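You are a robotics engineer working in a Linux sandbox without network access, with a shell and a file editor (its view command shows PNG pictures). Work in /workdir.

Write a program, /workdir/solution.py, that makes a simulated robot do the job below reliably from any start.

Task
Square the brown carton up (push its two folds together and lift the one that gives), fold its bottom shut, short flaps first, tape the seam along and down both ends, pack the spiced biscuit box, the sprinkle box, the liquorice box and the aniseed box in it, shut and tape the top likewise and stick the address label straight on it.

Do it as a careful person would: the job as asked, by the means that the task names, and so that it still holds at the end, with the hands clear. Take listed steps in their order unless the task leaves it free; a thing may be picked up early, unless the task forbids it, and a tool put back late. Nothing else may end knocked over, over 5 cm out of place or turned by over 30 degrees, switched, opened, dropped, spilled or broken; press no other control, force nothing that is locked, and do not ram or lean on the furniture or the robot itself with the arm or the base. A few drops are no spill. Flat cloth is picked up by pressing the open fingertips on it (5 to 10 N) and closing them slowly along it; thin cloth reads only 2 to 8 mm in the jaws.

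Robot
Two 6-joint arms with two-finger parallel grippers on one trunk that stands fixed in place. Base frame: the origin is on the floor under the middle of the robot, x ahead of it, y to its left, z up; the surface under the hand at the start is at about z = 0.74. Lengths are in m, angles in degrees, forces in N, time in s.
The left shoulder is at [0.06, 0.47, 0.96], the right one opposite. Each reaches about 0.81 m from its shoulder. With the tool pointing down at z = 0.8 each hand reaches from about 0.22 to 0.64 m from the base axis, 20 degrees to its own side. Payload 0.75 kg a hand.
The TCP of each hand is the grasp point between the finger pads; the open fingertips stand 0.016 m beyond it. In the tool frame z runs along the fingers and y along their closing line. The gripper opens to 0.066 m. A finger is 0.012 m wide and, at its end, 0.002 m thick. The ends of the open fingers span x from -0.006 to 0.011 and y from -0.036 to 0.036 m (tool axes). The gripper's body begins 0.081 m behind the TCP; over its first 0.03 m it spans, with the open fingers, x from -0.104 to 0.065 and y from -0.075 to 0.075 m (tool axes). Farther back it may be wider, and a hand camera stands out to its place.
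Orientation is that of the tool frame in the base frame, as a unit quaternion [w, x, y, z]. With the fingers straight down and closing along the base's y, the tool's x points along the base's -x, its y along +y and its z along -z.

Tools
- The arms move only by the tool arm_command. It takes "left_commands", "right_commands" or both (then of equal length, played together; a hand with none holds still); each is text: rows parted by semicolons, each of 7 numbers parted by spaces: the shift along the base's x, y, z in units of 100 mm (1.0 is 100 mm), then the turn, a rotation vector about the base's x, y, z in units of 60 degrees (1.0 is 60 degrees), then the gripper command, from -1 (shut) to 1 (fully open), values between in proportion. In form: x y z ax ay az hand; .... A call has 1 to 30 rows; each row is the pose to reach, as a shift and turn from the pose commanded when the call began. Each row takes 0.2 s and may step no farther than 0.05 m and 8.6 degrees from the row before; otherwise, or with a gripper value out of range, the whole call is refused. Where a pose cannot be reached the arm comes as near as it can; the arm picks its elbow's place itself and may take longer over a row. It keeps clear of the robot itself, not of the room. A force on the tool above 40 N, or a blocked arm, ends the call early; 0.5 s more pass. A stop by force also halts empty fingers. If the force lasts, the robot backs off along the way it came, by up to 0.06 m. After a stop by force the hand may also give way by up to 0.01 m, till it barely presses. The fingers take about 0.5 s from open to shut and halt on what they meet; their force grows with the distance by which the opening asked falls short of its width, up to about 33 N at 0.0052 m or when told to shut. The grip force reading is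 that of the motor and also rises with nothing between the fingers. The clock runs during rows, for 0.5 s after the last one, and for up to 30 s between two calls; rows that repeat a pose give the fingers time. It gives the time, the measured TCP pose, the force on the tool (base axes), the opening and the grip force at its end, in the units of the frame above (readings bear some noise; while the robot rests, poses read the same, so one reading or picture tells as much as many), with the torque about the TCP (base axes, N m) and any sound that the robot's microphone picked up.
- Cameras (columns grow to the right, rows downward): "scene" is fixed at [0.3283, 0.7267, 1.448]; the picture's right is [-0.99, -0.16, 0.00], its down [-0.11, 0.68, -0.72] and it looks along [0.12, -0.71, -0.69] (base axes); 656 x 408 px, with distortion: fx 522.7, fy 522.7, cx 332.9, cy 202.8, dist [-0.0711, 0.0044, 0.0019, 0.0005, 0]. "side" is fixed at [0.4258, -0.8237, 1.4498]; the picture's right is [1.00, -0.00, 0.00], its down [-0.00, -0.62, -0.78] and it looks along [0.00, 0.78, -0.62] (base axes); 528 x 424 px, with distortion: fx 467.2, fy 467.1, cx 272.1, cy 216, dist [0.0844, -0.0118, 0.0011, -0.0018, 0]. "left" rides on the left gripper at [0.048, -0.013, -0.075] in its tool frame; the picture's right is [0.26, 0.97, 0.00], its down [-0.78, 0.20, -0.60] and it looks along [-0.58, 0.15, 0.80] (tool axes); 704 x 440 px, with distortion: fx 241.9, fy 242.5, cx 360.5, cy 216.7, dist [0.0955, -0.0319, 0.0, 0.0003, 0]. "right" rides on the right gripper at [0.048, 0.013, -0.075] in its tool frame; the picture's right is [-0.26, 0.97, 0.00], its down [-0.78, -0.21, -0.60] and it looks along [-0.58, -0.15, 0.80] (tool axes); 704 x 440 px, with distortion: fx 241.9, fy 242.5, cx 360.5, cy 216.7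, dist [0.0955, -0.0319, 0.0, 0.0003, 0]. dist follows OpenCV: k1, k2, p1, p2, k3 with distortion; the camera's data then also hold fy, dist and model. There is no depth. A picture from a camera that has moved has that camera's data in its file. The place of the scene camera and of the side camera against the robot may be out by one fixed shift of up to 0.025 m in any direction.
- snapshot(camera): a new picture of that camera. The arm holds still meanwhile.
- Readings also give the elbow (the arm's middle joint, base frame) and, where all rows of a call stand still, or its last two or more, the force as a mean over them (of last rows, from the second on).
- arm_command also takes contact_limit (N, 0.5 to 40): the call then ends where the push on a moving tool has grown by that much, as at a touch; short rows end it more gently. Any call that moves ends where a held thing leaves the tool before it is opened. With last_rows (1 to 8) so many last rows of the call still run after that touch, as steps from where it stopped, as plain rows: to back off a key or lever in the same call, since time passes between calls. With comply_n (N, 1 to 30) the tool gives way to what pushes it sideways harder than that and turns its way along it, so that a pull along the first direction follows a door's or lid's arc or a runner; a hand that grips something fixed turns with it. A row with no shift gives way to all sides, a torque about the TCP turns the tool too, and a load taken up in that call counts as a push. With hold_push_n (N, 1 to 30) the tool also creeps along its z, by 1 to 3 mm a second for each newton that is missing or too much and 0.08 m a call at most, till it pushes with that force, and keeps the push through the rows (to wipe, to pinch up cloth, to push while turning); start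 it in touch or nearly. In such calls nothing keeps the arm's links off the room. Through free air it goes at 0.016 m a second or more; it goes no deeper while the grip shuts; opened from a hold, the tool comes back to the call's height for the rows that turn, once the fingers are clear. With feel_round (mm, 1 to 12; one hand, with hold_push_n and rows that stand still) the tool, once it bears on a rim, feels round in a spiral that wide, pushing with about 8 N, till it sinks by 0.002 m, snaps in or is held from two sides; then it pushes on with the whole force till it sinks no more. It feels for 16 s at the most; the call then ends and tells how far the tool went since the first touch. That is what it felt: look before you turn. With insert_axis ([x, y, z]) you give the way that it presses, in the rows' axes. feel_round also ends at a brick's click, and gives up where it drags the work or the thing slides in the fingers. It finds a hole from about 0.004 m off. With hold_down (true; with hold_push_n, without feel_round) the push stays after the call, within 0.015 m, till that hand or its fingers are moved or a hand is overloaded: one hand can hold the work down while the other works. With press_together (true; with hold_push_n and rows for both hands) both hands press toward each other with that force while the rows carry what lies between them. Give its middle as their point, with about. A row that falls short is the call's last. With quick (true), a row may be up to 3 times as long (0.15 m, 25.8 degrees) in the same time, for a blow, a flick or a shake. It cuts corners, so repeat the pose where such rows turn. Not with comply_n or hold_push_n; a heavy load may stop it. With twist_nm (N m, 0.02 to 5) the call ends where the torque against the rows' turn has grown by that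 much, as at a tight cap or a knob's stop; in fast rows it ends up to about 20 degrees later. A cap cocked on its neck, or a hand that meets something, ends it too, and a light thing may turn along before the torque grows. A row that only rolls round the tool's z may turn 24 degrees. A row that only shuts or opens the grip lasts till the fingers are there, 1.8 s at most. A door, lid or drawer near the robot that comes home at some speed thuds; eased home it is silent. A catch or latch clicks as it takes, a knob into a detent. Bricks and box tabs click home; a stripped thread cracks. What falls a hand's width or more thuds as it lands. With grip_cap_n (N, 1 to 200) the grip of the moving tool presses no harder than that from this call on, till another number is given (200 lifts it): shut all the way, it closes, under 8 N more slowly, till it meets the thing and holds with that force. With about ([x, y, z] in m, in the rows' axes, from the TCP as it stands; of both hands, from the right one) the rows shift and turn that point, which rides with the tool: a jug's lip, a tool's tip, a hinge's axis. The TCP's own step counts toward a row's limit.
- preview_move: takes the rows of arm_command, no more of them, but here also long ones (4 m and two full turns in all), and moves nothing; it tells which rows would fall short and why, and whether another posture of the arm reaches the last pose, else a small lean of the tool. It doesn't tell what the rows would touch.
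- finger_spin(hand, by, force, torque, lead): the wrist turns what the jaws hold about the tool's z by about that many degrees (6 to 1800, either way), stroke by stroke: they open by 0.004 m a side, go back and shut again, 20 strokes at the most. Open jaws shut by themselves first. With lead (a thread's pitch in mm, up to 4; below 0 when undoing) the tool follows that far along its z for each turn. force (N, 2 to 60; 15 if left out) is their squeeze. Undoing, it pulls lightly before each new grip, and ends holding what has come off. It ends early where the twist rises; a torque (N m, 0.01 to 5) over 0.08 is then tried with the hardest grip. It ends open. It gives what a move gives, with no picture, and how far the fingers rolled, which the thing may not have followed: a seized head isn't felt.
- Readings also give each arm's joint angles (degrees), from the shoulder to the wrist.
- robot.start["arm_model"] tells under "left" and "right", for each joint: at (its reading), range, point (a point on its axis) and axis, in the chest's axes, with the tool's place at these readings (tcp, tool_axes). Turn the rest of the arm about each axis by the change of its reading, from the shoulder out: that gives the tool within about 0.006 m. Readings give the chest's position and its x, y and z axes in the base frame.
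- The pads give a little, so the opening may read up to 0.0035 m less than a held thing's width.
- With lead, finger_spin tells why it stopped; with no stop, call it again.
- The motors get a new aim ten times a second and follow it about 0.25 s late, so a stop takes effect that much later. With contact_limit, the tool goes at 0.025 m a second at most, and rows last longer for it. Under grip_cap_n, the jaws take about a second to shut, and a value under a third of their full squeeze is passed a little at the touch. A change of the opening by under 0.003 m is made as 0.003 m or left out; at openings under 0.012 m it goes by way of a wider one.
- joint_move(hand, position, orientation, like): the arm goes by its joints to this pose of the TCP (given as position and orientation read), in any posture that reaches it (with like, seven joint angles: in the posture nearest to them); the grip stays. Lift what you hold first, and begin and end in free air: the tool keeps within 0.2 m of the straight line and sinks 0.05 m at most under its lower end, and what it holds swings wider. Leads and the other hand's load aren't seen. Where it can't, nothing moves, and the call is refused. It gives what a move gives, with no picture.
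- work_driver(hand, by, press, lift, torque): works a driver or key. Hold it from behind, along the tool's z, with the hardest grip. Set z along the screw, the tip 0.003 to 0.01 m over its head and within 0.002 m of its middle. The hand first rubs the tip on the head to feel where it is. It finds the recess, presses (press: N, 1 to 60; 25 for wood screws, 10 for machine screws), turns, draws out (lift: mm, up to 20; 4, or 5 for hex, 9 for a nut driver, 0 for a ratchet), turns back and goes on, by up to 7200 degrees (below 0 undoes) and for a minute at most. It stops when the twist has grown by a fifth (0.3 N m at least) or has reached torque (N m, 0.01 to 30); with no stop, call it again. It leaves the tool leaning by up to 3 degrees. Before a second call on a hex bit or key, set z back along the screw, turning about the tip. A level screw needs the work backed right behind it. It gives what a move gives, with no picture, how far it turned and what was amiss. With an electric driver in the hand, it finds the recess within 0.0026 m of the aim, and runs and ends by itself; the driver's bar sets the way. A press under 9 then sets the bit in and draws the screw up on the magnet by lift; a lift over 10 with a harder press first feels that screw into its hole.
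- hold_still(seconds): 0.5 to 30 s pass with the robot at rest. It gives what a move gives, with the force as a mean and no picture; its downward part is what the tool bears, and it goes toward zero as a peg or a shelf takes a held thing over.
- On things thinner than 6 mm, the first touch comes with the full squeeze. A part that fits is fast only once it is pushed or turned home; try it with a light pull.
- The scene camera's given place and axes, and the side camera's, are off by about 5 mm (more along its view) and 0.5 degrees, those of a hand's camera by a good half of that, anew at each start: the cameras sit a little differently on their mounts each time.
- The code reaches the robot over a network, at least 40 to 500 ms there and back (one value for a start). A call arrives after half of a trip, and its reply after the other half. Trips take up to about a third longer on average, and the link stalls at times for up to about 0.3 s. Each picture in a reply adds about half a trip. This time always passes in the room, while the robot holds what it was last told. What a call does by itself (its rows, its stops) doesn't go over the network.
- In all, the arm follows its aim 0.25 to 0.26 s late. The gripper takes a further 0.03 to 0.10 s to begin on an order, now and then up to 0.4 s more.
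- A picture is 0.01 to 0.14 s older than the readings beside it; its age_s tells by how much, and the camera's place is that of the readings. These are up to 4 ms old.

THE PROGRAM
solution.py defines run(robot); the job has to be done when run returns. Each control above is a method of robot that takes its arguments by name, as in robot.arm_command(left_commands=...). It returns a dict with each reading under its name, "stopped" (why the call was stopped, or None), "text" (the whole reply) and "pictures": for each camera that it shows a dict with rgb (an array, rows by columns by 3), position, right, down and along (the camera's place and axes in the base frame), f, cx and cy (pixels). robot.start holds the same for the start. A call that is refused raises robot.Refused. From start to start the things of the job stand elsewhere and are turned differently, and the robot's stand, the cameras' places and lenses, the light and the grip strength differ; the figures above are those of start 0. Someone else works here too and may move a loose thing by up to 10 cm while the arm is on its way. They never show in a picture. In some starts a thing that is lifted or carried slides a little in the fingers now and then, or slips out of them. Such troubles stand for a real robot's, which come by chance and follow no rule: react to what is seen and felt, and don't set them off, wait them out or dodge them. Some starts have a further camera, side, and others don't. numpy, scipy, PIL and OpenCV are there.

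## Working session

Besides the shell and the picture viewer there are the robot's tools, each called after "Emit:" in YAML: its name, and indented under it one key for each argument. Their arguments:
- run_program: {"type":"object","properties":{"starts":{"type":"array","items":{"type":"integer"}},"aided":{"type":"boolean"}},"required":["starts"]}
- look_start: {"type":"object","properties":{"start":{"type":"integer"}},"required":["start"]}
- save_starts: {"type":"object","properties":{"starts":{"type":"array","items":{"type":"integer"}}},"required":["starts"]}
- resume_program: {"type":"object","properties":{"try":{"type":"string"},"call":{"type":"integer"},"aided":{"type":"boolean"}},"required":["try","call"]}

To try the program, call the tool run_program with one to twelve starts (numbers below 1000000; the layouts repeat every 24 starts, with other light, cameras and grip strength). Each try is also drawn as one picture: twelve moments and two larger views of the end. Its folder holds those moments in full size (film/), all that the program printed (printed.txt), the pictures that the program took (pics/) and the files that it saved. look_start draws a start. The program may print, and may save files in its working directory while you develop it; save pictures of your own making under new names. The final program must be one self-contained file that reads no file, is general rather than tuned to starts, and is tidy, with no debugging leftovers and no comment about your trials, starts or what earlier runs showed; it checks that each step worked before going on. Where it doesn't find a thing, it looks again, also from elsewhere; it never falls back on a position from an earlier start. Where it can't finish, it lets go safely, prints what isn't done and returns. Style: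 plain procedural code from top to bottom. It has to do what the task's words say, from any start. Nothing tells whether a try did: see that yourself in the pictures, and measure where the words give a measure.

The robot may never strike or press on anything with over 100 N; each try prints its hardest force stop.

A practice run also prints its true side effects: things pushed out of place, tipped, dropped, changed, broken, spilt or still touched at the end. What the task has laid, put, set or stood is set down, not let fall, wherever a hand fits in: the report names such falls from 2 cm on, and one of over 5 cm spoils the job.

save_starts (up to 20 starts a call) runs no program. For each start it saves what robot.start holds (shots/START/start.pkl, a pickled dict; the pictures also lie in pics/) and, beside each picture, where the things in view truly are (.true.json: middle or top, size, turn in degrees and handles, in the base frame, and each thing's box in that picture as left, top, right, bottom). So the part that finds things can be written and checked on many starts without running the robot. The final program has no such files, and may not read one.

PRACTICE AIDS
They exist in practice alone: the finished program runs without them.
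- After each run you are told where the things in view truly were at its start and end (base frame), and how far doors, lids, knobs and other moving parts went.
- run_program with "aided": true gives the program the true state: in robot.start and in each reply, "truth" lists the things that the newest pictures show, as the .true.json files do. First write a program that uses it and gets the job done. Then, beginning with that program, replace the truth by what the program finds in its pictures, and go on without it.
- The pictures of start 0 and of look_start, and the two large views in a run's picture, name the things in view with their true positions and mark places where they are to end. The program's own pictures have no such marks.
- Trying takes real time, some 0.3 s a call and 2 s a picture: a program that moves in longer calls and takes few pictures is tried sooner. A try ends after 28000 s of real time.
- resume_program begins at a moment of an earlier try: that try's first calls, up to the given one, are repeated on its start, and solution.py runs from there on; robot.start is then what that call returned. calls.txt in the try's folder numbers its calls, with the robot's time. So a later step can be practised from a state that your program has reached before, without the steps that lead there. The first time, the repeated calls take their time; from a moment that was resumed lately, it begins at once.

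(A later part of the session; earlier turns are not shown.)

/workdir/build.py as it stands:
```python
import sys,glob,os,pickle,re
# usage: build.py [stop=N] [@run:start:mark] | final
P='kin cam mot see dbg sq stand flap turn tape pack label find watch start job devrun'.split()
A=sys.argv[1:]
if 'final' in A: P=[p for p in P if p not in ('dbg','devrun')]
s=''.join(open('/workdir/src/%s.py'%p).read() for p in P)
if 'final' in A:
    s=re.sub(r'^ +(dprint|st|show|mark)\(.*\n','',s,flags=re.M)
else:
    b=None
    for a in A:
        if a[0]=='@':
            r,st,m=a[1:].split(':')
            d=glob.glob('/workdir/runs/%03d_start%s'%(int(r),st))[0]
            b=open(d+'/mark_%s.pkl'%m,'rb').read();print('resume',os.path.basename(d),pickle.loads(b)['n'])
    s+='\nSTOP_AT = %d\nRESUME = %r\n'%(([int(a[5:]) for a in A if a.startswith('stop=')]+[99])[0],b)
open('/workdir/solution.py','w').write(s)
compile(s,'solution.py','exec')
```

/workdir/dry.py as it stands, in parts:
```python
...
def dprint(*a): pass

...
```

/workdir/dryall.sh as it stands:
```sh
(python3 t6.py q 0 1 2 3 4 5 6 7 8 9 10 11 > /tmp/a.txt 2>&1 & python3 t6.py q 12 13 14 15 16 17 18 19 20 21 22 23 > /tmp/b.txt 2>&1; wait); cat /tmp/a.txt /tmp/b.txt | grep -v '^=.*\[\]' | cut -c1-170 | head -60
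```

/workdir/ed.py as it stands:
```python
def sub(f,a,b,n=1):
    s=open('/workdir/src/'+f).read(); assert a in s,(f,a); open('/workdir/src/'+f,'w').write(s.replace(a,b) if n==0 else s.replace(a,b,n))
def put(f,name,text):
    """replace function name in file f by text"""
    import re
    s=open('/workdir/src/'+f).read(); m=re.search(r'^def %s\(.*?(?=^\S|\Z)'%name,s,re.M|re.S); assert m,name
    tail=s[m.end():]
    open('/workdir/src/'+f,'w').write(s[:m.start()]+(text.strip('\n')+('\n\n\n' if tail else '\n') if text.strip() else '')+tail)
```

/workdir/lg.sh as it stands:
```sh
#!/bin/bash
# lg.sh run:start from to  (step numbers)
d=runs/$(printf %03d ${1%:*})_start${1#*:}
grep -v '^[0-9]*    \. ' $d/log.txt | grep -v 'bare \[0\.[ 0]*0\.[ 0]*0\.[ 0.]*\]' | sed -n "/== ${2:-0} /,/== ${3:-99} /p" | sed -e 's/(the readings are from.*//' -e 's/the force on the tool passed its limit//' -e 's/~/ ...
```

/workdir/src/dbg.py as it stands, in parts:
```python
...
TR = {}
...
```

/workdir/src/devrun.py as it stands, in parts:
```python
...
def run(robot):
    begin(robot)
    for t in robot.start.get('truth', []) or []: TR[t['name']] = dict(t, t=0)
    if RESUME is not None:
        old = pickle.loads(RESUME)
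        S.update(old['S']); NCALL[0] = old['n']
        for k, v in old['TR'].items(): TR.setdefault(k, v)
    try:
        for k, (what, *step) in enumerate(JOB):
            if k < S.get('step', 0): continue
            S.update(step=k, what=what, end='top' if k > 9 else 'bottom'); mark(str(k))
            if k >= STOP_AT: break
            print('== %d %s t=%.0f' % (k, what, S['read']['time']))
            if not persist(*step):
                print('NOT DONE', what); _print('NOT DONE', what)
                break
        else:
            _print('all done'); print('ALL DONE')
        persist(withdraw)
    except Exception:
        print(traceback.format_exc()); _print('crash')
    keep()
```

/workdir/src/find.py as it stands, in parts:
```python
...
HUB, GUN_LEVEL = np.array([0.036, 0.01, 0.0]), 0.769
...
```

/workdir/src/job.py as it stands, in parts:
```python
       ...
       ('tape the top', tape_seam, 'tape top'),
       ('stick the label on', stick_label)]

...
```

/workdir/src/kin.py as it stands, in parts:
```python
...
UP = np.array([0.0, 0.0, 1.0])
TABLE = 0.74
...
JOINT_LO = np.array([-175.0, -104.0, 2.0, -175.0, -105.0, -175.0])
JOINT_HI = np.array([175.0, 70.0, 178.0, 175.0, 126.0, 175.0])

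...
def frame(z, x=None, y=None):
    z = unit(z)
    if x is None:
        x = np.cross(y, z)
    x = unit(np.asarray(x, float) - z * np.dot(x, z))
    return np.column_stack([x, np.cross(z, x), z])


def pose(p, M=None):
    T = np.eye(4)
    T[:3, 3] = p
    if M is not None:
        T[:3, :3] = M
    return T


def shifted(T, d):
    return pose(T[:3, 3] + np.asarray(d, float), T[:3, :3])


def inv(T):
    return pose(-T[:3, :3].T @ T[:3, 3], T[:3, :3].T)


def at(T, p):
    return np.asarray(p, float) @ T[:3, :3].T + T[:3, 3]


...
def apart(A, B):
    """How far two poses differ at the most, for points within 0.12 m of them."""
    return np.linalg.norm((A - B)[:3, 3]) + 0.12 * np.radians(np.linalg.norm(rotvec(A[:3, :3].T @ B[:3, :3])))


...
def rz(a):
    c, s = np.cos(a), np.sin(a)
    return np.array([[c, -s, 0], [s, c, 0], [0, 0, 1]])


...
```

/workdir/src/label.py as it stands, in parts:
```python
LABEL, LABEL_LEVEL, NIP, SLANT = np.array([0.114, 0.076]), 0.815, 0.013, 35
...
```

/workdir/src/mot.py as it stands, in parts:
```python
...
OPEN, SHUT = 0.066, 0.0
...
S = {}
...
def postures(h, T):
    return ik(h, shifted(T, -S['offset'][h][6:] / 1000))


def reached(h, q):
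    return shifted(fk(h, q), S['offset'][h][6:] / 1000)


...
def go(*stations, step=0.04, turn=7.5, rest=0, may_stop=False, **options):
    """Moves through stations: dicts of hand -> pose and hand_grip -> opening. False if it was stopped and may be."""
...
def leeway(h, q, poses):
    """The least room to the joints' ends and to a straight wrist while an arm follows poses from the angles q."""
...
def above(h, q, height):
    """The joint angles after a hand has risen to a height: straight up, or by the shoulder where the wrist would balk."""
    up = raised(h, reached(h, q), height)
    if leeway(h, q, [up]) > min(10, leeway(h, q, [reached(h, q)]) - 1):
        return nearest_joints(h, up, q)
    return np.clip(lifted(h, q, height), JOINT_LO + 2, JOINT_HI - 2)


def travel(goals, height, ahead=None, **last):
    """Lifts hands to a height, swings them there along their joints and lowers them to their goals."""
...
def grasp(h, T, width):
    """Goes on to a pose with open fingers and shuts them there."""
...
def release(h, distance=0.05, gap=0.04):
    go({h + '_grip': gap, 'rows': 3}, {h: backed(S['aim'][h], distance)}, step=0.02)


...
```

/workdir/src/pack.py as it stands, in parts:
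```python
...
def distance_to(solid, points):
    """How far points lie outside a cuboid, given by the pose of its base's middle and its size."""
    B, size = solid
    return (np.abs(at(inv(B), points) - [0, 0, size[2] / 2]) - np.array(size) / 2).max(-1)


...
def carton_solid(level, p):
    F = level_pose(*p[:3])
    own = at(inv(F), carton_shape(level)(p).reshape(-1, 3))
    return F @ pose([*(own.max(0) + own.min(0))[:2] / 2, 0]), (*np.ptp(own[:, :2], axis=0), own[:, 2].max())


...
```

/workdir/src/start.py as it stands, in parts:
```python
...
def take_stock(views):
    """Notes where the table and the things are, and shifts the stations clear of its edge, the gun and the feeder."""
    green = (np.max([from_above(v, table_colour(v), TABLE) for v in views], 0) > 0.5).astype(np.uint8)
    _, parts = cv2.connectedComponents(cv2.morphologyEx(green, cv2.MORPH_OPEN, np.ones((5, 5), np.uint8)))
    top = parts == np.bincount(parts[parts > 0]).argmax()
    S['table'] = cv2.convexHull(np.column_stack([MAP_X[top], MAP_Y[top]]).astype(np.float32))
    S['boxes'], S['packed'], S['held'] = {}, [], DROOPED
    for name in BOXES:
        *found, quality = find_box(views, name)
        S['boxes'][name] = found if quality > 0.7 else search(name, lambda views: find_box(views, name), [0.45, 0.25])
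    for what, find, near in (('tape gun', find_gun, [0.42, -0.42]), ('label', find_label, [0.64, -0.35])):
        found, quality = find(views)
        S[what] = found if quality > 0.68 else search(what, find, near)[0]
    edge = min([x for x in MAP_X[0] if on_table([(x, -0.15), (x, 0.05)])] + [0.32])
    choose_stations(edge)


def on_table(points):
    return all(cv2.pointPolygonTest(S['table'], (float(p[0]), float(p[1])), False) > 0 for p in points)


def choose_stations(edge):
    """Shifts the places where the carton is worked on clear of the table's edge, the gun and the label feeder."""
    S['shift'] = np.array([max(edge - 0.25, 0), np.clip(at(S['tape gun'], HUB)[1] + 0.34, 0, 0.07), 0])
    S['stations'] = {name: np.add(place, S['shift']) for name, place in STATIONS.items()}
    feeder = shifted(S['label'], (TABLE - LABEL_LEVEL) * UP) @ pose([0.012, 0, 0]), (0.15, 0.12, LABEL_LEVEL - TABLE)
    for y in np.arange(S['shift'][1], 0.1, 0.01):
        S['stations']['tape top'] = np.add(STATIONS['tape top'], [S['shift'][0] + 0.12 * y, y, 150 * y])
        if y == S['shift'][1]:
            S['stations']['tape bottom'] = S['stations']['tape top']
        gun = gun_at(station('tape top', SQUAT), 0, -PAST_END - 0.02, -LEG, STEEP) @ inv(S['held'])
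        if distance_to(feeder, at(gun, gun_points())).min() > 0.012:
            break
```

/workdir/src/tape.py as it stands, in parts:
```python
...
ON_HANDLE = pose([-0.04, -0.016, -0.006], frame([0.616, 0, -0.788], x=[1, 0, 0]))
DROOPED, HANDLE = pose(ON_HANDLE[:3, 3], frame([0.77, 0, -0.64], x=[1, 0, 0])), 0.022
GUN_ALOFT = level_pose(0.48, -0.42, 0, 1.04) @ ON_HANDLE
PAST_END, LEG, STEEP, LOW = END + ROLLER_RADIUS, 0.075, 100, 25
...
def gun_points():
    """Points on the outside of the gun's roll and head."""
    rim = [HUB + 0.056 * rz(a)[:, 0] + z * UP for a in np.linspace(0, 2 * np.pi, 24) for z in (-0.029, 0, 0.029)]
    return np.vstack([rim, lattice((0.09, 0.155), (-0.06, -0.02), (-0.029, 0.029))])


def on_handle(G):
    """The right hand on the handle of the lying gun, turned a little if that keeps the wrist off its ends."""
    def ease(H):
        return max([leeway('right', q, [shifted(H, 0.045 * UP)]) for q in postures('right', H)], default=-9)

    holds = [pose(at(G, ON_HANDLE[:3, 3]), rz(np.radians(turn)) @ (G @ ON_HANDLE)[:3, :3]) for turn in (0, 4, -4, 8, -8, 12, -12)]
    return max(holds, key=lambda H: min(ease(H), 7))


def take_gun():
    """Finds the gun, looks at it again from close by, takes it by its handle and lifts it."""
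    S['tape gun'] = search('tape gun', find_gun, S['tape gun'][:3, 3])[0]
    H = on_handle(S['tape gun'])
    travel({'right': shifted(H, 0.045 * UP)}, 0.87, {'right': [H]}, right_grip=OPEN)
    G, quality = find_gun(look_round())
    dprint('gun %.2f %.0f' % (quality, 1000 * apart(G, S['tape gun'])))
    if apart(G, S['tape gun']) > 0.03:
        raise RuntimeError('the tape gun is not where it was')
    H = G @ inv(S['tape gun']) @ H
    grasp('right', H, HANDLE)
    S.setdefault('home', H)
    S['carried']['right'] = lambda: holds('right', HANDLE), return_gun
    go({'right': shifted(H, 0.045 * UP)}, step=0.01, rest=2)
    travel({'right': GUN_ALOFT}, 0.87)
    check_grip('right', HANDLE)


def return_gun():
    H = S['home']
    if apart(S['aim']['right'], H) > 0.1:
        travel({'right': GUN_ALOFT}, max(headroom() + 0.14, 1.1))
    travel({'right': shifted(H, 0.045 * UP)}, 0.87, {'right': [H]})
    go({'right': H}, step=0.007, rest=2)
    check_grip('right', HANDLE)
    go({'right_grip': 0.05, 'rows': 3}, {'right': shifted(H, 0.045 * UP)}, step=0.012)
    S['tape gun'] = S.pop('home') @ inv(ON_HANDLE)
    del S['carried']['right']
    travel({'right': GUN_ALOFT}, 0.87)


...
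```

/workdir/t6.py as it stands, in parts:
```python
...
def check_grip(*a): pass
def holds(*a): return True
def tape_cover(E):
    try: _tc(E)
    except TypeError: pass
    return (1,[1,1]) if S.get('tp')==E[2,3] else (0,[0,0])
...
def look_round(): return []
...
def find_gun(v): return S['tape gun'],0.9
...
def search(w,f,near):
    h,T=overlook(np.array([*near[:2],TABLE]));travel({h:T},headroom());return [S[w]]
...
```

```bash
cd /workdir; python3 - <<'EOF'
from ed import *
sub('kin.py',"JOINT_HI = np.array([175.0, 70.0, 178.0,","JOINT_HI = np.array([175.0, 70.0, 157.0,")
sub('mot.py',"if leeway(h, q, [up]) > min(10, leeway(h, q, [reached(h, q)]) - 1):","if leeway(h, q, [up]) > np.clip(leeway(h, q, [reached(h, q)]) - 1, 0, 10):")
put('tape.py','on_handle','''def feeder():
    return shifted(S['label'], (TABLE - LABEL_LEVEL) * UP) @ pose([0.012, 0, 0]), (0.15, 0.12, LABEL_LEVEL - TABLE)


def on_handle(G):
    """The right hand on the handle of the lying gun, turned a little if that suits the wrist, and the joints' leeway there."""
    holds = [pose(at(G, ON_HANDLE[:3, 3]), rz(np.radians(turn)) @ (G @ ON_HANDLE)[:3, :3]) for turn in (0, 4, -4, 8, -8, 12, -12)]
    eases = [max([leeway('right', q, [shifted(H, 0.045 * UP)]) for q in postures('right', H)], default=-1) for H in holds]
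    return holds[np.minimum(eases, 7).argmax()], max(eases)


def handy_place(G):
    """The nearest free place for the gun at which the arm can take it with ease."""
    for x, y in sorted(itertools.product(np.arange(-8, 13) / 100, np.arange(-6, 3) / 100), key=lambda p: np.hypot(p[0], 2 * p[1])):
        place = shifted(G, [x, y, 0])
        points = at(place, gun_points())
        if (all(distance_to(o, points).min() > 0.012 for o in (feeder(), carton_solid(*S['maybe'][0])))
                and on_table([at(place, HUB)]) and on_handle(place)[1] > 6):
            return place
    raise RuntimeError('there is no place from which to take the tape gun')


def look_for_gun():
    """Finds the gun. If someone has moved it, it belongs where it lies now."""
    G = search('tape gun', find_gun, S['tape gun'][:3, 3])[0]
    if np.linalg.norm((G - S['tape gun'])[:3, 3]) > 0.035:
        S['gun home'] = G
    S['tape gun'] = G


def grasp_gun(H):
    """Hovers over a pose on the gun's handle, looks again from there and grips it. Gives the pose of the grip."""
    travel({'right': shifted(H, 0.045 * UP)}, 0.87, {'right': [H]}, right_grip=OPEN)
    G, quality = find_gun(look_round())
    dprint('gun %.2f %.0f' % (quality, 1000 * apart(G, S['tape gun'])))
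    if quality < 0.6 or apart(G, S['tape gun']) > 0.03:
        raise RuntimeError('the tape gun is not where it was')
    H, S['tape gun'] = G @ inv(S['tape gun']) @ H, G
    grasp('right', H, HANDLE)
    return H


def slide_gun(goal):
    """Grips the lying gun from above and slides it over the table."""
    H = grasp_gun(S['tape gun'] @ FROM_ABOVE)
    go({'right': shifted(goal @ FROM_ABOVE, 0.002 * UP)}, step=0.01, turn=4, rest=1)
    S['tape gun'] = goal
    release('right', 0.06, 0.05)
''')
sub('tape.py',"    H = grasp_gun(S['tape gun'] @ FROM_ABOVE)\n","    grasp_gun(S['tape gun'] @ FROM_ABOVE)\n")
sub('tape.py',"GUN_ALOFT =","FROM_ABOVE = pose([-0.055, -0.016, -0.002], frame(-UP, x=[-1, 0, 0]))\nGUN_ALOFT =")
put('tape.py','take_gun','''def take_gun():
    """Takes the gun by its handle and lifts it. Where the arm would be cramped, it slides the gun away first."""
    look_for_gun()
    if on_handle(S['tape gun'])[1] < 3:
        slide_gun(handy_place(S['tape gun']))
    H = S['gun grip'] = grasp_gun(on_handle(S['tape gun'])[0])
    S['carried']['right'] = lambda: holds('right', HANDLE), return_gun
    go({'right': shifted(H, 0.045 * UP)}, step=0.01, rest=2)
    travel({'right': GUN_ALOFT}, 0.87)
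    check_grip('right', HANDLE)
''')
sub('tape.py',"    H = S['home']\n","    H = S['gun grip']\n")
sub('tape.py',"S['tape gun'] = S.pop('home') @ inv(ON_HANDLE)","S['tape gun'] = H @ inv(ON_HANDLE)")
sub('tape.py',"def tape_cover(E):",'''def put_gun_home():
    look_for_gun()
    dprint('gun off %.0f' % (1000 * apart(S['tape gun'], S['gun home'])))
    if apart(S['tape gun'], S['gun home']) < 0.03:
        return True
    slide_gun(S['gun home'])
    return False


def tape_cover(E):''')
sub('start.py',"    feeder = shifted(S['label'], (TABLE - LABEL_LEVEL) * UP) @ pose([0.012, 0, 0]), (0.15, 0.12, LABEL_LEVEL - TABLE)\n","")
sub('start.py',"distance_to(feeder, at","distance_to(feeder(), at")
sub('start.py',"    edge = min([x for","    S['gun home'] = S['tape gun']\n    edge = min([x for")
sub('job.py',"       ('stick the label on', stick_label)]","       ('put the tape gun back', put_gun_home),\n       ('stick the label on', stick_label)]")
EOF
sed -n '/^def apart/,/^$/p' src/kin.py; sed -n '40,100p' t6.py
```

```text
def apart(A, B):
    """How far two poses differ at the most, for points within 0.12 m of them."""
    return np.linalg.norm((A - B)[:3, 3]) + 0.12 * np.radians(np.linalg.norm(rotvec(A[:3, :3].T @ B[:3, :3])))

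def shove(E,g):
    _sh(E,g)
    if apart(g,station('pack aside',SQUAT))<0.001: OUTP.append('aside')
_sw=swing_round
def swing_round(B,size):
    _sw(B,size);n=[k for k,v in S['boxes'].items() if v[0] is B][0];OUTP.append('nudge')
    h=min(HANDS,key=lambda h:np.linalg.norm(B[:3,3]-SHOULDER[h]));o=(B[:3,3]-SHOULDER[h]);a=np.degrees(np.arctan2(o[1],o[0]));d=(a-yaw_of(B)+90)%180-90
    S['boxes'][n]=level_pose(*B[:2,3],yaw_of(B)+d-np.sign(d)*min(17,abs(d)/2)),size
for s in map(int,sys.argv[2:]) if sys.argv[2:] else W:
    w=W[s];R=Dry();begin(R);t=time.time();OUTP=[]
    S.update({'boxes':{n:(B,BOXES[n]) for n,B in w['B'].items()},'packed':[],'maybe':[],'tape gun':w['G'],'label':w['L'],'held':DROOPED})
    S['table']=np.array([[w['edge'],-0.7],[0.8,-0.7],[0.8,w['left']],[w['edge'],w['left']]],np.float32)
    expect(w['C'],2,STRAIGHT,STRAIGHT);choose_stations(w['edge']);
    for what,step,*args in JOB[1:]:
        for k in range(5):
            try:
                if step(*args): break
            except RuntimeError as e: print('  !',what,e);withdraw()
        else: print('  FAIL',what)
        L=R.log
        if L and (sys.argv[1]=='v' or min(e['hh'] for e in L)<0.02 or any(min(e[h][i] for e in L)<m for h in HANDS for i,m in enumerate((3,-1,0.006,0.004)))): R.report(what[-16:])
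        R.log=[]
    print('=',s,OUTP,flush=True)
```

```bash
cd /workdir; python3 - <<'EOF'
from ed import *
sub('devrun.py',"        for k, v in old['TR'].items(): TR.setdefault(k, v)\n","        for k, v in old['TR'].items(): TR.setdefault(k, v)\n        S.setdefault('gun home', S['tape gun'])\n")
s=open('t6.py').read().replace("'tape gun':w['G'],","'tape gun':w['G'],'gun home':w['G'],")
s=s.replace("for s in map(int","_sg=slide_gun\ndef slide_gun(g):\n    OUTP.append('slide %.0f %.0f'%tuple(1000*(g-S['tape gun'])[:2,3]));_sg(g)\nfor s in map(int")
open('t6.py','w').write(s)
EOF
python3 build.py @110:0:8; bash dryall.sh
```

```text
resume 110_start0 197
= 0 ['slide 60 0', 'slide -59 12']
= 1 ['slide -3 9']
= 2 ['nudge', 'slide 20 0', 'aside', 'slide -21 12']
= 3 ['slide 11 -14']
= 4 ['slide 20 10', 'slide -23 2']
= 5 ['slide 40 0', 'slide -42 12']
= 6 ['slide 40 10', 'slide -43 2']
he liquorice box calls 17 rows 121 hand-hand 198 | l lim 1 q5 0 reach 39 table 27 deck 59 | r lim 47 q5 79 reach 135 table 308 deck 191 |
re the carton up calls 25 rows 290 hand-hand 137 | l lim 2 q5 31 reach 12 table 3 deck 136 | r lim 13 q5 33 reach 18 table 47 deck 160 |
 the carton over calls 24 rows 421 hand-hand 143 | l lim 8 q5 0 reach 3 table 42 deck 141 | r lim 18 q5 0 reach 23 table 42 deck 80 |
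= 7 ['nudge']
= 8 ['slide 70 0', 'slide -65 -11']
  FAIL make room round the aniseed box
 the aniseed box calls 30 rows 189 hand-hand 96 | l lim 31 q5 95 reach 70 table 374 deck 176 | r lim 2 q5 15 reach 25 table 27 deck 135 |
 the aniseed box calls 9 rows 94 hand-hand 204 | l lim 41 q5 77 reach 67 table 267 deck 154 | r lim 2 q5 15 reach 25 table 27 deck 134 |
= 9 ['nudge', 'nudge', 'nudge', 'nudge', 'nudge', 'nudge']
= 11 ['nudge']
= 12 ['slide 30 10', 'slide -30 2']
= 13 ['slide 4 14']
DRY: right unreachable/jump call 84 row 1 [ 0.412 -0.234  0.948] [ 34.  -4. 134.  80.   7.  71.] [ 34.  -4. 134. 170.   0. -19.]
= 14 ['nudge']
he liquorice box calls 6 rows 47 hand-hand 161 | l lim 31 q5 95 reach 70 table 374 deck 176 | r lim 1 q5 5 reach 21 table 27 deck 155 |
= 15 ['nudge', 'aside']
re the carton up calls 21 rows 262 hand-hand 109 | l lim 22 q5 22 reach 131 table 10 deck 98 | r lim 5 q5 27 reach 3 table 50 deck 115 |
ick the label on calls 38 rows 334 hand-hand 64 | l lim 28 q5 17 reach 110 table 91 deck 75 | r lim 3 q5 1 reach 3 table 61 deck 78 |
 the aniseed box calls 17 rows 118 hand-hand 159 | l lim 3 q5 1 reach 25 table 19 deck 103 | r lim 47 q5 79 reach 135 table 308 deck 191 |
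= 17 ['nudge']
DRY: right unreachable/jump call 256 row 21 [ 0.483 -0.343  0.98 ] [ 17.  -5. 130.  67.  -7.   3.] [ 17.  -5. 130.  -3.  -0.  76.]
DRY: right unreachable/jump call 310 row 6 [ 0.574 -0.236  0.96 ] [ 24.  17. 106.  87.  -7.   3.] [ 24.  17. 106.   4.  -0.  89.]
DRY: right unreachable/jump call 324 row 14 [ 0.734 -0.157  1.009] [25. 46. 58. 67.  7. 27.] [ 25.  46.  58. -12.  -0. 104.]
ick the label on calls 37 rows 315 hand-hand 64 | l lim 27 q5 21 reach 92 table 90 deck 80 | r lim 13 q5 0 reach 4 table 61 deck 78 |
= 19 ['slide 40 0', 'aside', 'slide -41 12']
re the carton up calls 26 rows 294 hand-hand 137 | l lim 23 q5 7 reach 41 table -0 deck 47 | r lim 21 q5 28 reach 43 table 44 deck 123 |
= 21 ['slide 1 18']
re the carton up calls 25 rows 292 hand-hand 137 | l lim 18 q5 26 reach 57 table 3 deck 122 | r lim 20 q5 18 reach 43 table 47 deck 74 |
= 23 ['nudge', 'slide 60 -50', 'slide -56 39']
```

Emit:
resume_program:
  try: "110_start0"
  call: 197
  aided: true

```text
start 0: the program ran to its end; ended at 715 s after 239 calls; force stops 4, the hardest at 52 N; side effects: none; picture: runs/112_start0/film.png
truly, at the start (base frame, m): brown carton middle [0.339, -0.108, 0.742], turned -88.0 degrees; spiced biscuit box middle [0.395, 0.128, 0.76], turned 179.0 degrees; brown carton inside top [0.294, -0.109, 0.828], turned -88.0 degrees; sprinkle box middle [0.26, 0.277, 0.76], turned -170.0 degrees; liquorice box middle [0.46, 0.296, 0.755], turned -80.0 degrees; aniseed box middle [0.536, 0.037, 0.756], turned 128.0 degrees; address label middle [0.635, -0.374, 0.815], turned -123.0 degrees; brown carton back wall middle [0.343, -0.278, 0.752], turned to 178.0 degrees (shut 90.0, open 0.0); brown carton back top flap middle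 [0.437, -0.276, 0.752], turned to 0.0 degrees (shut 90.0, open 0.0); brown carton front top flap middle [0.432, -0.106, 0.742], turned to 0.0 degrees (shut 90.0, open 0.0); brown carton left wall middle [0.338, -0.073, 0.749], turned to 2.0 degrees (shut 90.0, open 0.0); brown carton right wall middle [0.344, -0.313, 0.745], turned to 2.0 degrees (shut 90.0, open 0.0); brown carton left top flap middle [0.428, -0.071, 0.749], turned to 0.0 degrees (shut 90.0, open 0.0); brown carton right top flap middle [0.434, -0.311, 0.745], turned to -0.0 degrees (shut 90.0, open 0.0); brown carton back bottom flap middle [0.249, -0.28, 0.752], turned to 0.0 degrees (shut 90.0, open 0.0); brown carton front bottom flap middle [0.245, -0.111, 0.742], turned to 0.0 degrees (shut 90.0, open 0.0)
truly, at the end (base frame, m): brown carton middle [0.327, -0.16, 0.876], turned -42.0 degrees; spiced biscuit box middle [0.414, 0.398, 0.76], turned 19.0 degrees; brown carton inside top [0.385, -0.096, 0.921], turned -42.0 degrees; sprinkle box middle [0.26, 0.277, 0.76], turned -170.0 degrees; liquorice box middle [0.46, 0.296, 0.755], turned -80.0 degrees; aniseed box middle [0.559, 0.328, 0.756], turned 104.0 degrees; address label middle [0.635, -0.374, 0.815], turned -123.0 degrees; brown carton front bottom flap middle [0.356, -0.128, 0.927], turned to 90.2 degrees (shut 90.0, open 0.0); brown carton right bottom flap middle [0.446, -0.149, 0.923], turned to 90.0 degrees (shut 90.0, open 0.0); brown carton right wall middle [0.478, -0.178, 0.876], turned to 88.5 degrees (shut 90.0, open 0.0); brown carton back bottom flap middle [0.417, -0.066, 0.927], turned to 90.3 degrees (shut 90.0, open 0.0); brown carton left bottom flap middle [0.327, -0.045, 0.923], turned to 90.0 degrees (shut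 90.0, open 0.0); brown carton front top flap middle [0.328, -0.16, 0.783], turned to 0.7 degrees (shut 90.0, open 0.0); brown carton right top flap middle [0.477, -0.178, 0.787], turned to 0.0 degrees (shut 90.0, open 0.0); brown carton left wall middle [0.296, -0.016, 0.876], turned to 88.5 degrees (shut 90.0, open 0.0); brown carton back wall middle [0.446, -0.034, 0.876], turned to 91.5 degrees (shut 90.0, open 0.0)
truly, parts that move: brown carton back wall turns from 90 (shut) to 0 (open) degrees: 178 at the start, 88.5 to 178 on the way, 91.5 at the end; brown carton back top flap turns from 90 (shut) to 0 (open) degrees: 0 at the start, -1.3 to 1.4 on the way, -0.3 at the end; brown carton front top flap turns from 90 (shut) to 0 (open) degrees: 0 at the start, -0.2 to 1.5 on the way, 0.7 at the end; brown carton left wall turns from 90 (shut) to 0 (open) degrees: 2 at the start, 2 to 91.5 on the way, 88.5 at the end; brown carton right wall turns from 90 (shut) to 0 (open) degrees: 2 at the start, 2 to 91.5 on the way, 88.5 at the end; brown carton left top flap turns from 90 (shut) to 0 (open) degrees: 0 at the start, 0 to 0 on the way, -0 at the end; brown carton right top flap turns from 90 (shut) to 0 (open) degrees: -0 at the start, -0 to -0 on the way, 0 at the end; brown carton back bottom flap turns from 90 (shut) to 0 (open) degrees: 0 at the start, -3.7 to 90.3 on the way, 90.3 at the end
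NOT DONE tape the bottom
```

```bash
cd /workdir; ./lg.sh 112:0 8 | grep -v 'bare\|caged\|pinched\|  low\| down ' | cut -c1-125 | head -90
```

```text
197 == 8 tape the bottom t=325
202 watch q0.87 tall [334 -81] y24 a-2 [46 53 80 83] ERR -2 1 y0.4 | C[254 -113 876] y-66 t90 w89 L88 R88 F44 B50 F[5 -3 2][6
209 shoved | C[328 -159 876] y-42 t90 w88 L88 R88 F44 B50 F[4 -3 -1][-5 -2 0]
215 watch q0.90 tall [387 -98] y48 a-2 [44 50 77 78] ERR -2 1 y0.6 | C[328 -160 876] y-42 t90 w88 L88 R88 F44 B50 F[-4 1 -2][
220 search tape gun 0.98 | C[328 -160 876] y-42 t90 w88 L88 R88 F44 B50 F[-3 1 -1][2 0 0]
225 gun 0.88 4 | C[328 -160 876] y-42 t90 w88 L88 R88 F44 B50 F[-2 0 -1][2 0 2]
229 grasp 21.6 | C[328 -160 876] y-42 t90 w88 L88 R88 F44 B50 F[-2 0 0][-2 2 0]
236 gun 0.87 7 | C[328 -160 876] y-42 t90 w88 L88 R88 F44 B50 F[-1 0 0][1 0 1]
237 STOP stopped in row 7 (right hand): at 44 N 
248 watch q0.89 tall [388 -98] y48 a-1 [44 50 73 76] ERR -1 -0 y0.7 | C[328 -160 876] y-42 t90 w88 L88 R88 F44 B50 F[-6 4 -2]
253 search tape gun 0.98 | C[328 -160 876] y-42 t90 w88 L88 R88 F44 B50 F[-4 2 -2][6 0 1]
258 gun 0.92 4 | C[328 -160 876] y-42 t90 w88 L88 R88 F44 B50 F[-3 2 -1][0 0 2]
259 STOP stopped in row 7 (right hand): at 40 N 
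271 watch q0.88 tall [388 -99] y48 a-1 [44 50 72 72] ERR -1 -1 y0.8 | C[328 -160 876] y-42 t90 w88 L88 R88 F44 B50 F[-8 2 -3]
276 search tape gun 0.97 | C[328 -160 876] y-42 t90 w88 L88 R88 F44 B50 F[-5 2 -2][4 -1 2]
281 gun 0.94 3 | C[328 -160 876] y-42 t90 w88 L88 R88 F44 B50 F[-4 1 -2][2 0 2]
282 STOP stopped in row 7 (right hand): at 40 N 
293 watch q0.87 tall [388 -99] y48 a-2 [44 50 73 72] ERR -1 -1 y0.7 | C[328 -160 876] y-42 t90 w88 L88 R88 F44 B50 F[-7 2 -3]
298 search tape gun 0.96 | C[328 -160 876] y-42 t90 w88 L88 R88 F44 B50 F[-4 2 -1][6 0 1]
303 gun 0.92 4 | C[328 -160 876] y-42 t90 w88 L88 R88 F44 B50 F[-2 1 0][1 -1 2]
305 STOP stopped in row 2 (right hand): at 52 N 
316 watch q0.87 tall [388 -98] y48 a-1 [44 50 72 74] ERR -0 -1 y0.7 | C[328 -160 876] y-42 t90 w88 L88 R88 F44 B50 F[-6 1 -3]
321 search tape gun 0.97 | C[328 -160 876] y-42 t90 w88 L88 R88 F44 B50 F[-4 3 -2][6 -1 2]
323 TEXT right hand out of reach, approached as far as the arm can: row 7 (row 7: the arm can't take that pose from this post
323 Trouble: a move was cut short: out of reach
335 watch q0.87 tall [388 -99] y49 a-1 [44 50 70 71] ERR -0 -1 y1.0 | C[328 -160 876] y-42 t90 w88 L88 R88 F44 B50 F[-7 3 -3]
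340 search tape gun 0.97 | C[328 -160 876] y-42 t90 w88 L88 R88 F44 B50 F[-4 2 -2][6 0 1]
346 gun 0.86 4 | C[328 -160 876] y-42 t90 w88 L88 R88 F44 B50 F[-2 1 -2][1 -1 2]
350 grasp 21.8 | C[328 -160 876] y-42 t90 w88 L88 R88 F44 B50 F[-2 1 -1][-1 0 0]
355 held 0.66 | C[328 -160 876] y-42 t90 w88 L88 R88 F44 B50 F[0 0 2][-7 -2 -7]
430 NOT DONE tape the bottom
```

```bash
cd /workdir && ls && wc -l src/*.py && cat ed.py | head -40
```

```text
build.py
cal1.py
cal2.py
cal3.py
cal4.py
cal5.py
crop.py
dev.py
dry.py
dryall.sh
ed.py
fitfr.py
lay.py
lay2.py
leg.py
lg.sh
lv.py
mont.py
old
pics
q.py
q1.py
runs
sh.py
shots
solution.py
src
start0
stiff.py
t.py
t10.py
t11.py
t12.py
t2.py
t3.py
t3b.py
t4.py
t5.py
t6.py
t7.py
t8.py
t9.py
v
world.pkl
world.py
x.py
xb.py
    37 src/cam.py
    58 src/dbg.py
    46 src/devrun.py
    39 src/e1.py
    31 src/e2.py
    19 src/e3.py
     8 src/e4.py
   229 src/find.py
   111 src/flap.py
    39 src/job.py
   133 src/kin.py
    84 src/label.py
   291 src/mot.py
   283 src/pack.py
   224 src/see.py
   113 src/sq.py
    36 src/stand.py
    65 src/start.py
   226 src/tape.py
    83 src/turn.py
   110 src/watch.py
    46 src/x0.py
    28 src/xlib.py
  2339 total
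def sub(f,a,b,n=1):
    s=open('/workdir/src/'+f).read(); assert a in s,(f,a); open('/workdir/src/'+f,'w').write(s.replace(a,b) if n==0 else s.replace(a,b,n))
def put(f,name,text):
    """replace function name in file f by text"""
    import re
    s=open('/workdir/src/'+f).read(); m=re.search(r'^def %s\(.*?(?=^\S|\Z)'%name,s,re.M|re.S); assert m,name
    tail=s[m.end():]
    open('/workdir/src/'+f,'w').write(s[:m.start()]+(text.strip('\n')+('\n\n\n' if tail else '\n') if text.strip() else '')+tail)
```

```bash
cd /workdir && cat src/tape.py
```

```text
ROLLER, ROLLER_RADIUS = np.array([0.143, -0.049, 0.0]), 0.012
ON_HANDLE = pose([-0.04, -0.016, -0.006], frame([0.616, 0, -0.788], x=[1, 0, 0]))
DROOPED, HANDLE = pose(ON_HANDLE[:3, 3], frame([0.77, 0, -0.64], x=[1, 0, 0])), 0.022
FROM_ABOVE = pose([-0.055, -0.016, -0.002], frame(-UP, x=[-1, 0, 0]))
GUN_ALOFT = level_pose(0.48, -0.42, 0, 1.04) @ ON_HANDLE
PAST_END, LEG, STEEP, LOW = END + ROLLER_RADIUS, 0.075, 100, 25


def gun_at(E, across, along, height, angle):
    """The right hand, with the gun's roller at this place over the top of the carton E and its handle raised by an angle."""
    a = np.radians(angle)
    M = frame([-1, 0, 0], x=[0, -np.cos(a), -np.sin(a)])
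    return E @ pose([across, along, TOP + height] - M @ ROLLER, M) @ S['held']


def roller(E, T):
    return at(inv(E) @ T @ inv(S['held']), ROLLER) - TOP * UP


def roll(E, along, height, angle, step=0.006):
    """Shifts the roller's aim and steers it on to the seam. Gives where it has got to and the torque on the hand."""
    aim = roller(E, S['aim']['right']) + [-0.6 * roller(E, tool('right'))[0], along, height]
    go({'right': gun_at(E, *aim, angle)}, step=step, turn=4, rest=1)
    st(aim)
    return (*roller(E, tool('right'))[1:], np.array(S['read']['right_ft_torque']) @ E[:3, 0])


def bear_on(E, way, angle, torque):
    """Moves the roller's aim in steps until the torque on the hand has passed a value."""
    for _ in range(10):
        along, height, now = roll(E, *way, angle)
        if now / torque > 1:
            return along, height
    raise RuntimeError('the tape gun does not bear on the carton')


def on_both_flaps(E, height):
    M = leaning('left', 40)
    return E @ pose([0, 0.05, TOP + height] - M @ [0.008, 0, 0.016], M)


def on_top(E, height):
    """The left hand's shut fingertips on the far half of the carton's top, out of the gun's way."""
    M = rz(np.radians(-65)) @ leaning('left', 50)
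    return E @ pose([0.06, 0.02, TOP + height] - M @ [0.008, 0, 0.016], M)


def hold_flaps(E):
    settle({'left': on_both_flaps(E, 0.07)})
    go({'left': on_both_flaps(E, 0.025)}, step=0.012, rest=1)
    go({'left_grip': 0.04, 'rows': 2})
    press_down('left', on_both_flaps(E, -0.01), 15)


def lay_tape(E):
    """Rolls the tape up the right end, along the seam and down the left end, and cuts it."""
    start = np.array([-PAST_END - 0.012, -LEG - 0.004])
    go({'right': gun_at(E, 0, *start, STEEP)}, step=0.012, rest=1)
    for _ in range(2):
        y, z, free = roll(E, *(start - roller(E, tool('right'))[1:]), STEEP)
    roll(E, 0.02, 0, STEEP)
    y, z = bear_on(E, (0.005, 0), STEEP, free - 0.62)
    y, z, torque = roll(E, 0, -0.006 - z, STEEP)
    for _ in range(8):
        if torque < free - 0.2 or z < 0.012:
            y, z, torque = roll(E, -0.001, 0.007, STEEP)
    roll(E, 0.008, 0, STEEP)
    roll(E, 0, -0.008, STEEP)
    y, top = bear_on(E, (0.002, -0.004), STEEP, free + 0.33)
    y, z, _ = roll(E, -0.04 - y, 0, STEEP)
    aside = shifted(on_top(E, 0.05), E[:3, :3] @ [0.03, 0.03, 0])
    go({'left': tool('left')}, {'left': on_both_flaps(E, 0.05)}, step=0.015)
    travel({'left': aside}, aside[2, 3], {'left': [on_top(E, 0)]}, left_grip=SHUT)
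    y, z, _ = roll(E, 0.02 - y, 0, STEEP)
    y, z, _ = roll(E, 0.08 - y, 0, STEEP)
    roll(E, 0, 0.004, 60)
    roll(E, 0, 0.004, LOW)
    y, top = bear_on(E, (0.002, -0.004), LOW, free - 0.35)
    go({'left': on_top(E, 0.02)}, {'left': on_top(E, 0), 'step': 0.008}, rest=1)
    press_down('left', on_top(E, -0.01), 20)
    y, z, _ = roll(E, END - 0.015 - y, 0, LOW)
    top = before = z
    for _ in range(14):
        if z > top - 0.014:
            before, (y, z, _) = z, roll(E, 0.004, min(z - before, 0), LOW)
    roll(E, -0.01, 0, LOW)
    y, z = bear_on(E, (-0.005, 0), LOW, free + 0.65)
    y, z, _ = roll(E, 0, (-LEG - z) / 2, LOW)
    roll(E, 0, -LEG - z, LOW)
    roll(E, 0.004, 0.022, LOW + 5)
    for angle in (38, 45, 52):
        roll(E, 0, 0.001, angle)
    roll(E, 0.04, 0.005, angle)
    go({'right': within_reach('right', gun_at(E, 0, PAST_END + 0.05, 0.05, angle))}, step=0.02)
    go({'left': tool('left')}, {'left': aside}, step=0.015)


def gun_points():
    """Points on the outside of the gun's roll and head."""
    rim = [HUB + 0.056 * rz(a)[:, 0] + z * UP for a in np.linspace(0, 2 * np.pi, 24) for z in (-0.029, 0, 0.029)]
    return np.vstack([rim, lattice((0.09, 0.155), (-0.06, -0.02), (-0.029, 0.029))])


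def feeder():
    return shifted(S['label'], (TABLE - LABEL_LEVEL) * UP) @ pose([0.012, 0, 0]), (0.15, 0.12, LABEL_LEVEL - TABLE)


def on_handle(G):
    """The right hand on the handle of the lying gun, turned a little if that suits the wrist, and the joints' leeway there."""
    holds = [pose(at(G, ON_HANDLE[:3, 3]), rz(np.radians(turn)) @ (G @ ON_HANDLE)[:3, :3]) for turn in (0, 4, -4, 8, -8, 12, -12)]
    eases = [max([leeway('right', q, [shifted(H, 0.045 * UP)]) for q in postures('right', H)], default=-1) for H in holds]
    return holds[np.minimum(eases, 7).argmax()], max(eases)


def handy_place(G):
    """The nearest free place for the gun at which the arm can take it with ease."""
    for x, y in sorted(itertools.product(np.arange(-8, 13) / 100, np.arange(-6, 3) / 100), key=lambda p: np.hypot(p[0], 2 * p[1])):
        place = shifted(G, [x, y, 0])
        points = at(place, gun_points())
        if (all(distance_to(o, points).min() > 0.012 for o in (feeder(), carton_solid(*S['maybe'][0])))
                and on_table([at(place, HUB)]) and on_handle(place)[1] > 6):
            return place
    raise RuntimeError('there is no place from which to take the tape gun')


def look_for_gun():
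    """Finds the gun. If someone has moved it, it belongs where it lies now."""
    G = search('tape gun', find_gun, S['tape gun'][:3, 3])[0]
    if np.linalg.norm((G - S['tape gun'])[:3, 3]) > 0.035:
        S['gun home'] = G
    S['tape gun'] = G


def grasp_gun(H):
    """Hovers over a pose on the gun's handle, looks again from there and grips it. Gives the pose of the grip."""
    travel({'right': shifted(H, 0.045 * UP)}, 0.87, {'right': [H]}, right_grip=OPEN)
    G, quality = find_gun(look_round())
    dprint('gun %.2f %.0f' % (quality, 1000 * apart(G, S['tape gun'])))
    if quality < 0.6 or apart(G, S['tape gun']) > 0.03:
        raise RuntimeError('the tape gun is not where it was')
    H, S['tape gun'] = G @ inv(S['tape gun']) @ H, G
    grasp('right', H, HANDLE)
    return H


def slide_gun(goal):
    """Grips the lying gun from above and slides it over the table."""
    grasp_gun(S['tape gun'] @ FROM_ABOVE)
    go({'right': shifted(goal @ FROM_ABOVE, 0.002 * UP)}, step=0.01, turn=4, rest=1)
    S['tape gun'] = goal
    release('right', 0.06, 0.05)


def take_gun():
    """Takes the gun by its handle and lifts it. Where the arm would be cramped, it slides the gun away first."""
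    look_for_gun()
    if on_handle(S['tape gun'])[1] < 3:
        slide_gun(handy_place(S['tape gun']))
    H = S['gun grip'] = grasp_gun(on_handle(S['tape gun'])[0])
    S['carried']['right'] = lambda: holds('right', HANDLE), return_gun
    go({'right': shifted(H, 0.045 * UP)}, step=0.01, rest=2)
    travel({'right': GUN_ALOFT}, 0.87)
    check_grip('right', HANDLE)


def return_gun():
    H = S['gun grip']
    if apart(S['aim']['right'], H) > 0.1:
        travel({'right': GUN_ALOFT}, max(headroom() + 0.14, 1.1))
    travel({'right': shifted(H, 0.045 * UP)}, 0.87, {'right': [H]})
    go({'right': H}, step=0.007, rest=2)
    check_grip('right', HANDLE)
    go({'right_grip': 0.05, 'rows': 3}, {'right': shifted(H, 0.045 * UP)}, step=0.012)
    S['tape gun'] = H @ inv(ON_HANDLE)
    del S['carried']['right']
    travel({'right': GUN_ALOFT}, 0.87)


def put_gun_home():
    look_for_gun()
    dprint('gun off %.0f' % (1000 * apart(S['tape gun'], S['gun home'])))
    if apart(S['tape gun'], S['gun home']) < 0.03:
        return True
    slide_gun(S['gun home'])
    return False


def tape_cover(E):
    """Looks at both ends of the carton. Gives the share of the seam under tape and how far the tape runs down each end."""
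    middle = at(E, [0, 0, TOP - 0.02])
    travel({h: sighting(h, at(E, [0.17 if h == 'left' else -0.1, -0.3 * m, TOP + 0.17]), middle, 20) for h, m in MIRROR.items()}, headroom())
    views, along, down = [look(h) for h in HANDS], np.linspace(-0.11, 0.11, 23), np.arange(0.005, 0.046, 0.005)

    def taped(view, line):
        yellow = sample(colours(view)[1], project(view, at(E, np.array(line)[:, None] + np.outer([-0.012, 0.012, -0.055, 0.055], [1, 0, 0]))))
        return yellow[:, :2].min(1) - np.median(yellow[:, 2:]) > 0.15

    seam = np.max([taped(v, [(0, y, TOP) for y in along]) for v in views], 0).mean()
    return seam, [0.005 * taped(v, [(0, -MIRROR[v['camera']] * END, TOP - z) for z in down]).sum() for v in views]


def tape_seam(where):
    E, _, flaps = watch()
    if min(flaps[:2]) > 70:
        seam, legs = tape_cover(E)
        dprint('cover %.2f %s' % (seam, mm(legs)))
        if seam > 0.9 and min(legs) > 0.022:
            return True
    if not bring_to(where, 0.02):
        return False
    take_gun()
    travel({'left': on_both_flaps(E, 0.07), 'right': gun_at(E, 0, -PAST_END - 0.03, 0.02, 95)}, 1.04, left_grip=OPEN)
    held, quality = gun_in_hand(look('right'))
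    dprint('held %.2f' % quality)
    S['held'] = held if quality > 0.6 else DROOPED
    check_carton()
    check_grip('right', HANDLE)
    hold_flaps(E)
    expect(E, 0, FOLDED, STRAIGHT if E[2, 3] == TALL else FOLDED)
    lay_tape(E)
    travel({'left': shifted(REST['left'], [0.1, 0.05, 0])}, headroom())
    check_grip('right', HANDLE)
    return_gun()
    return False
```

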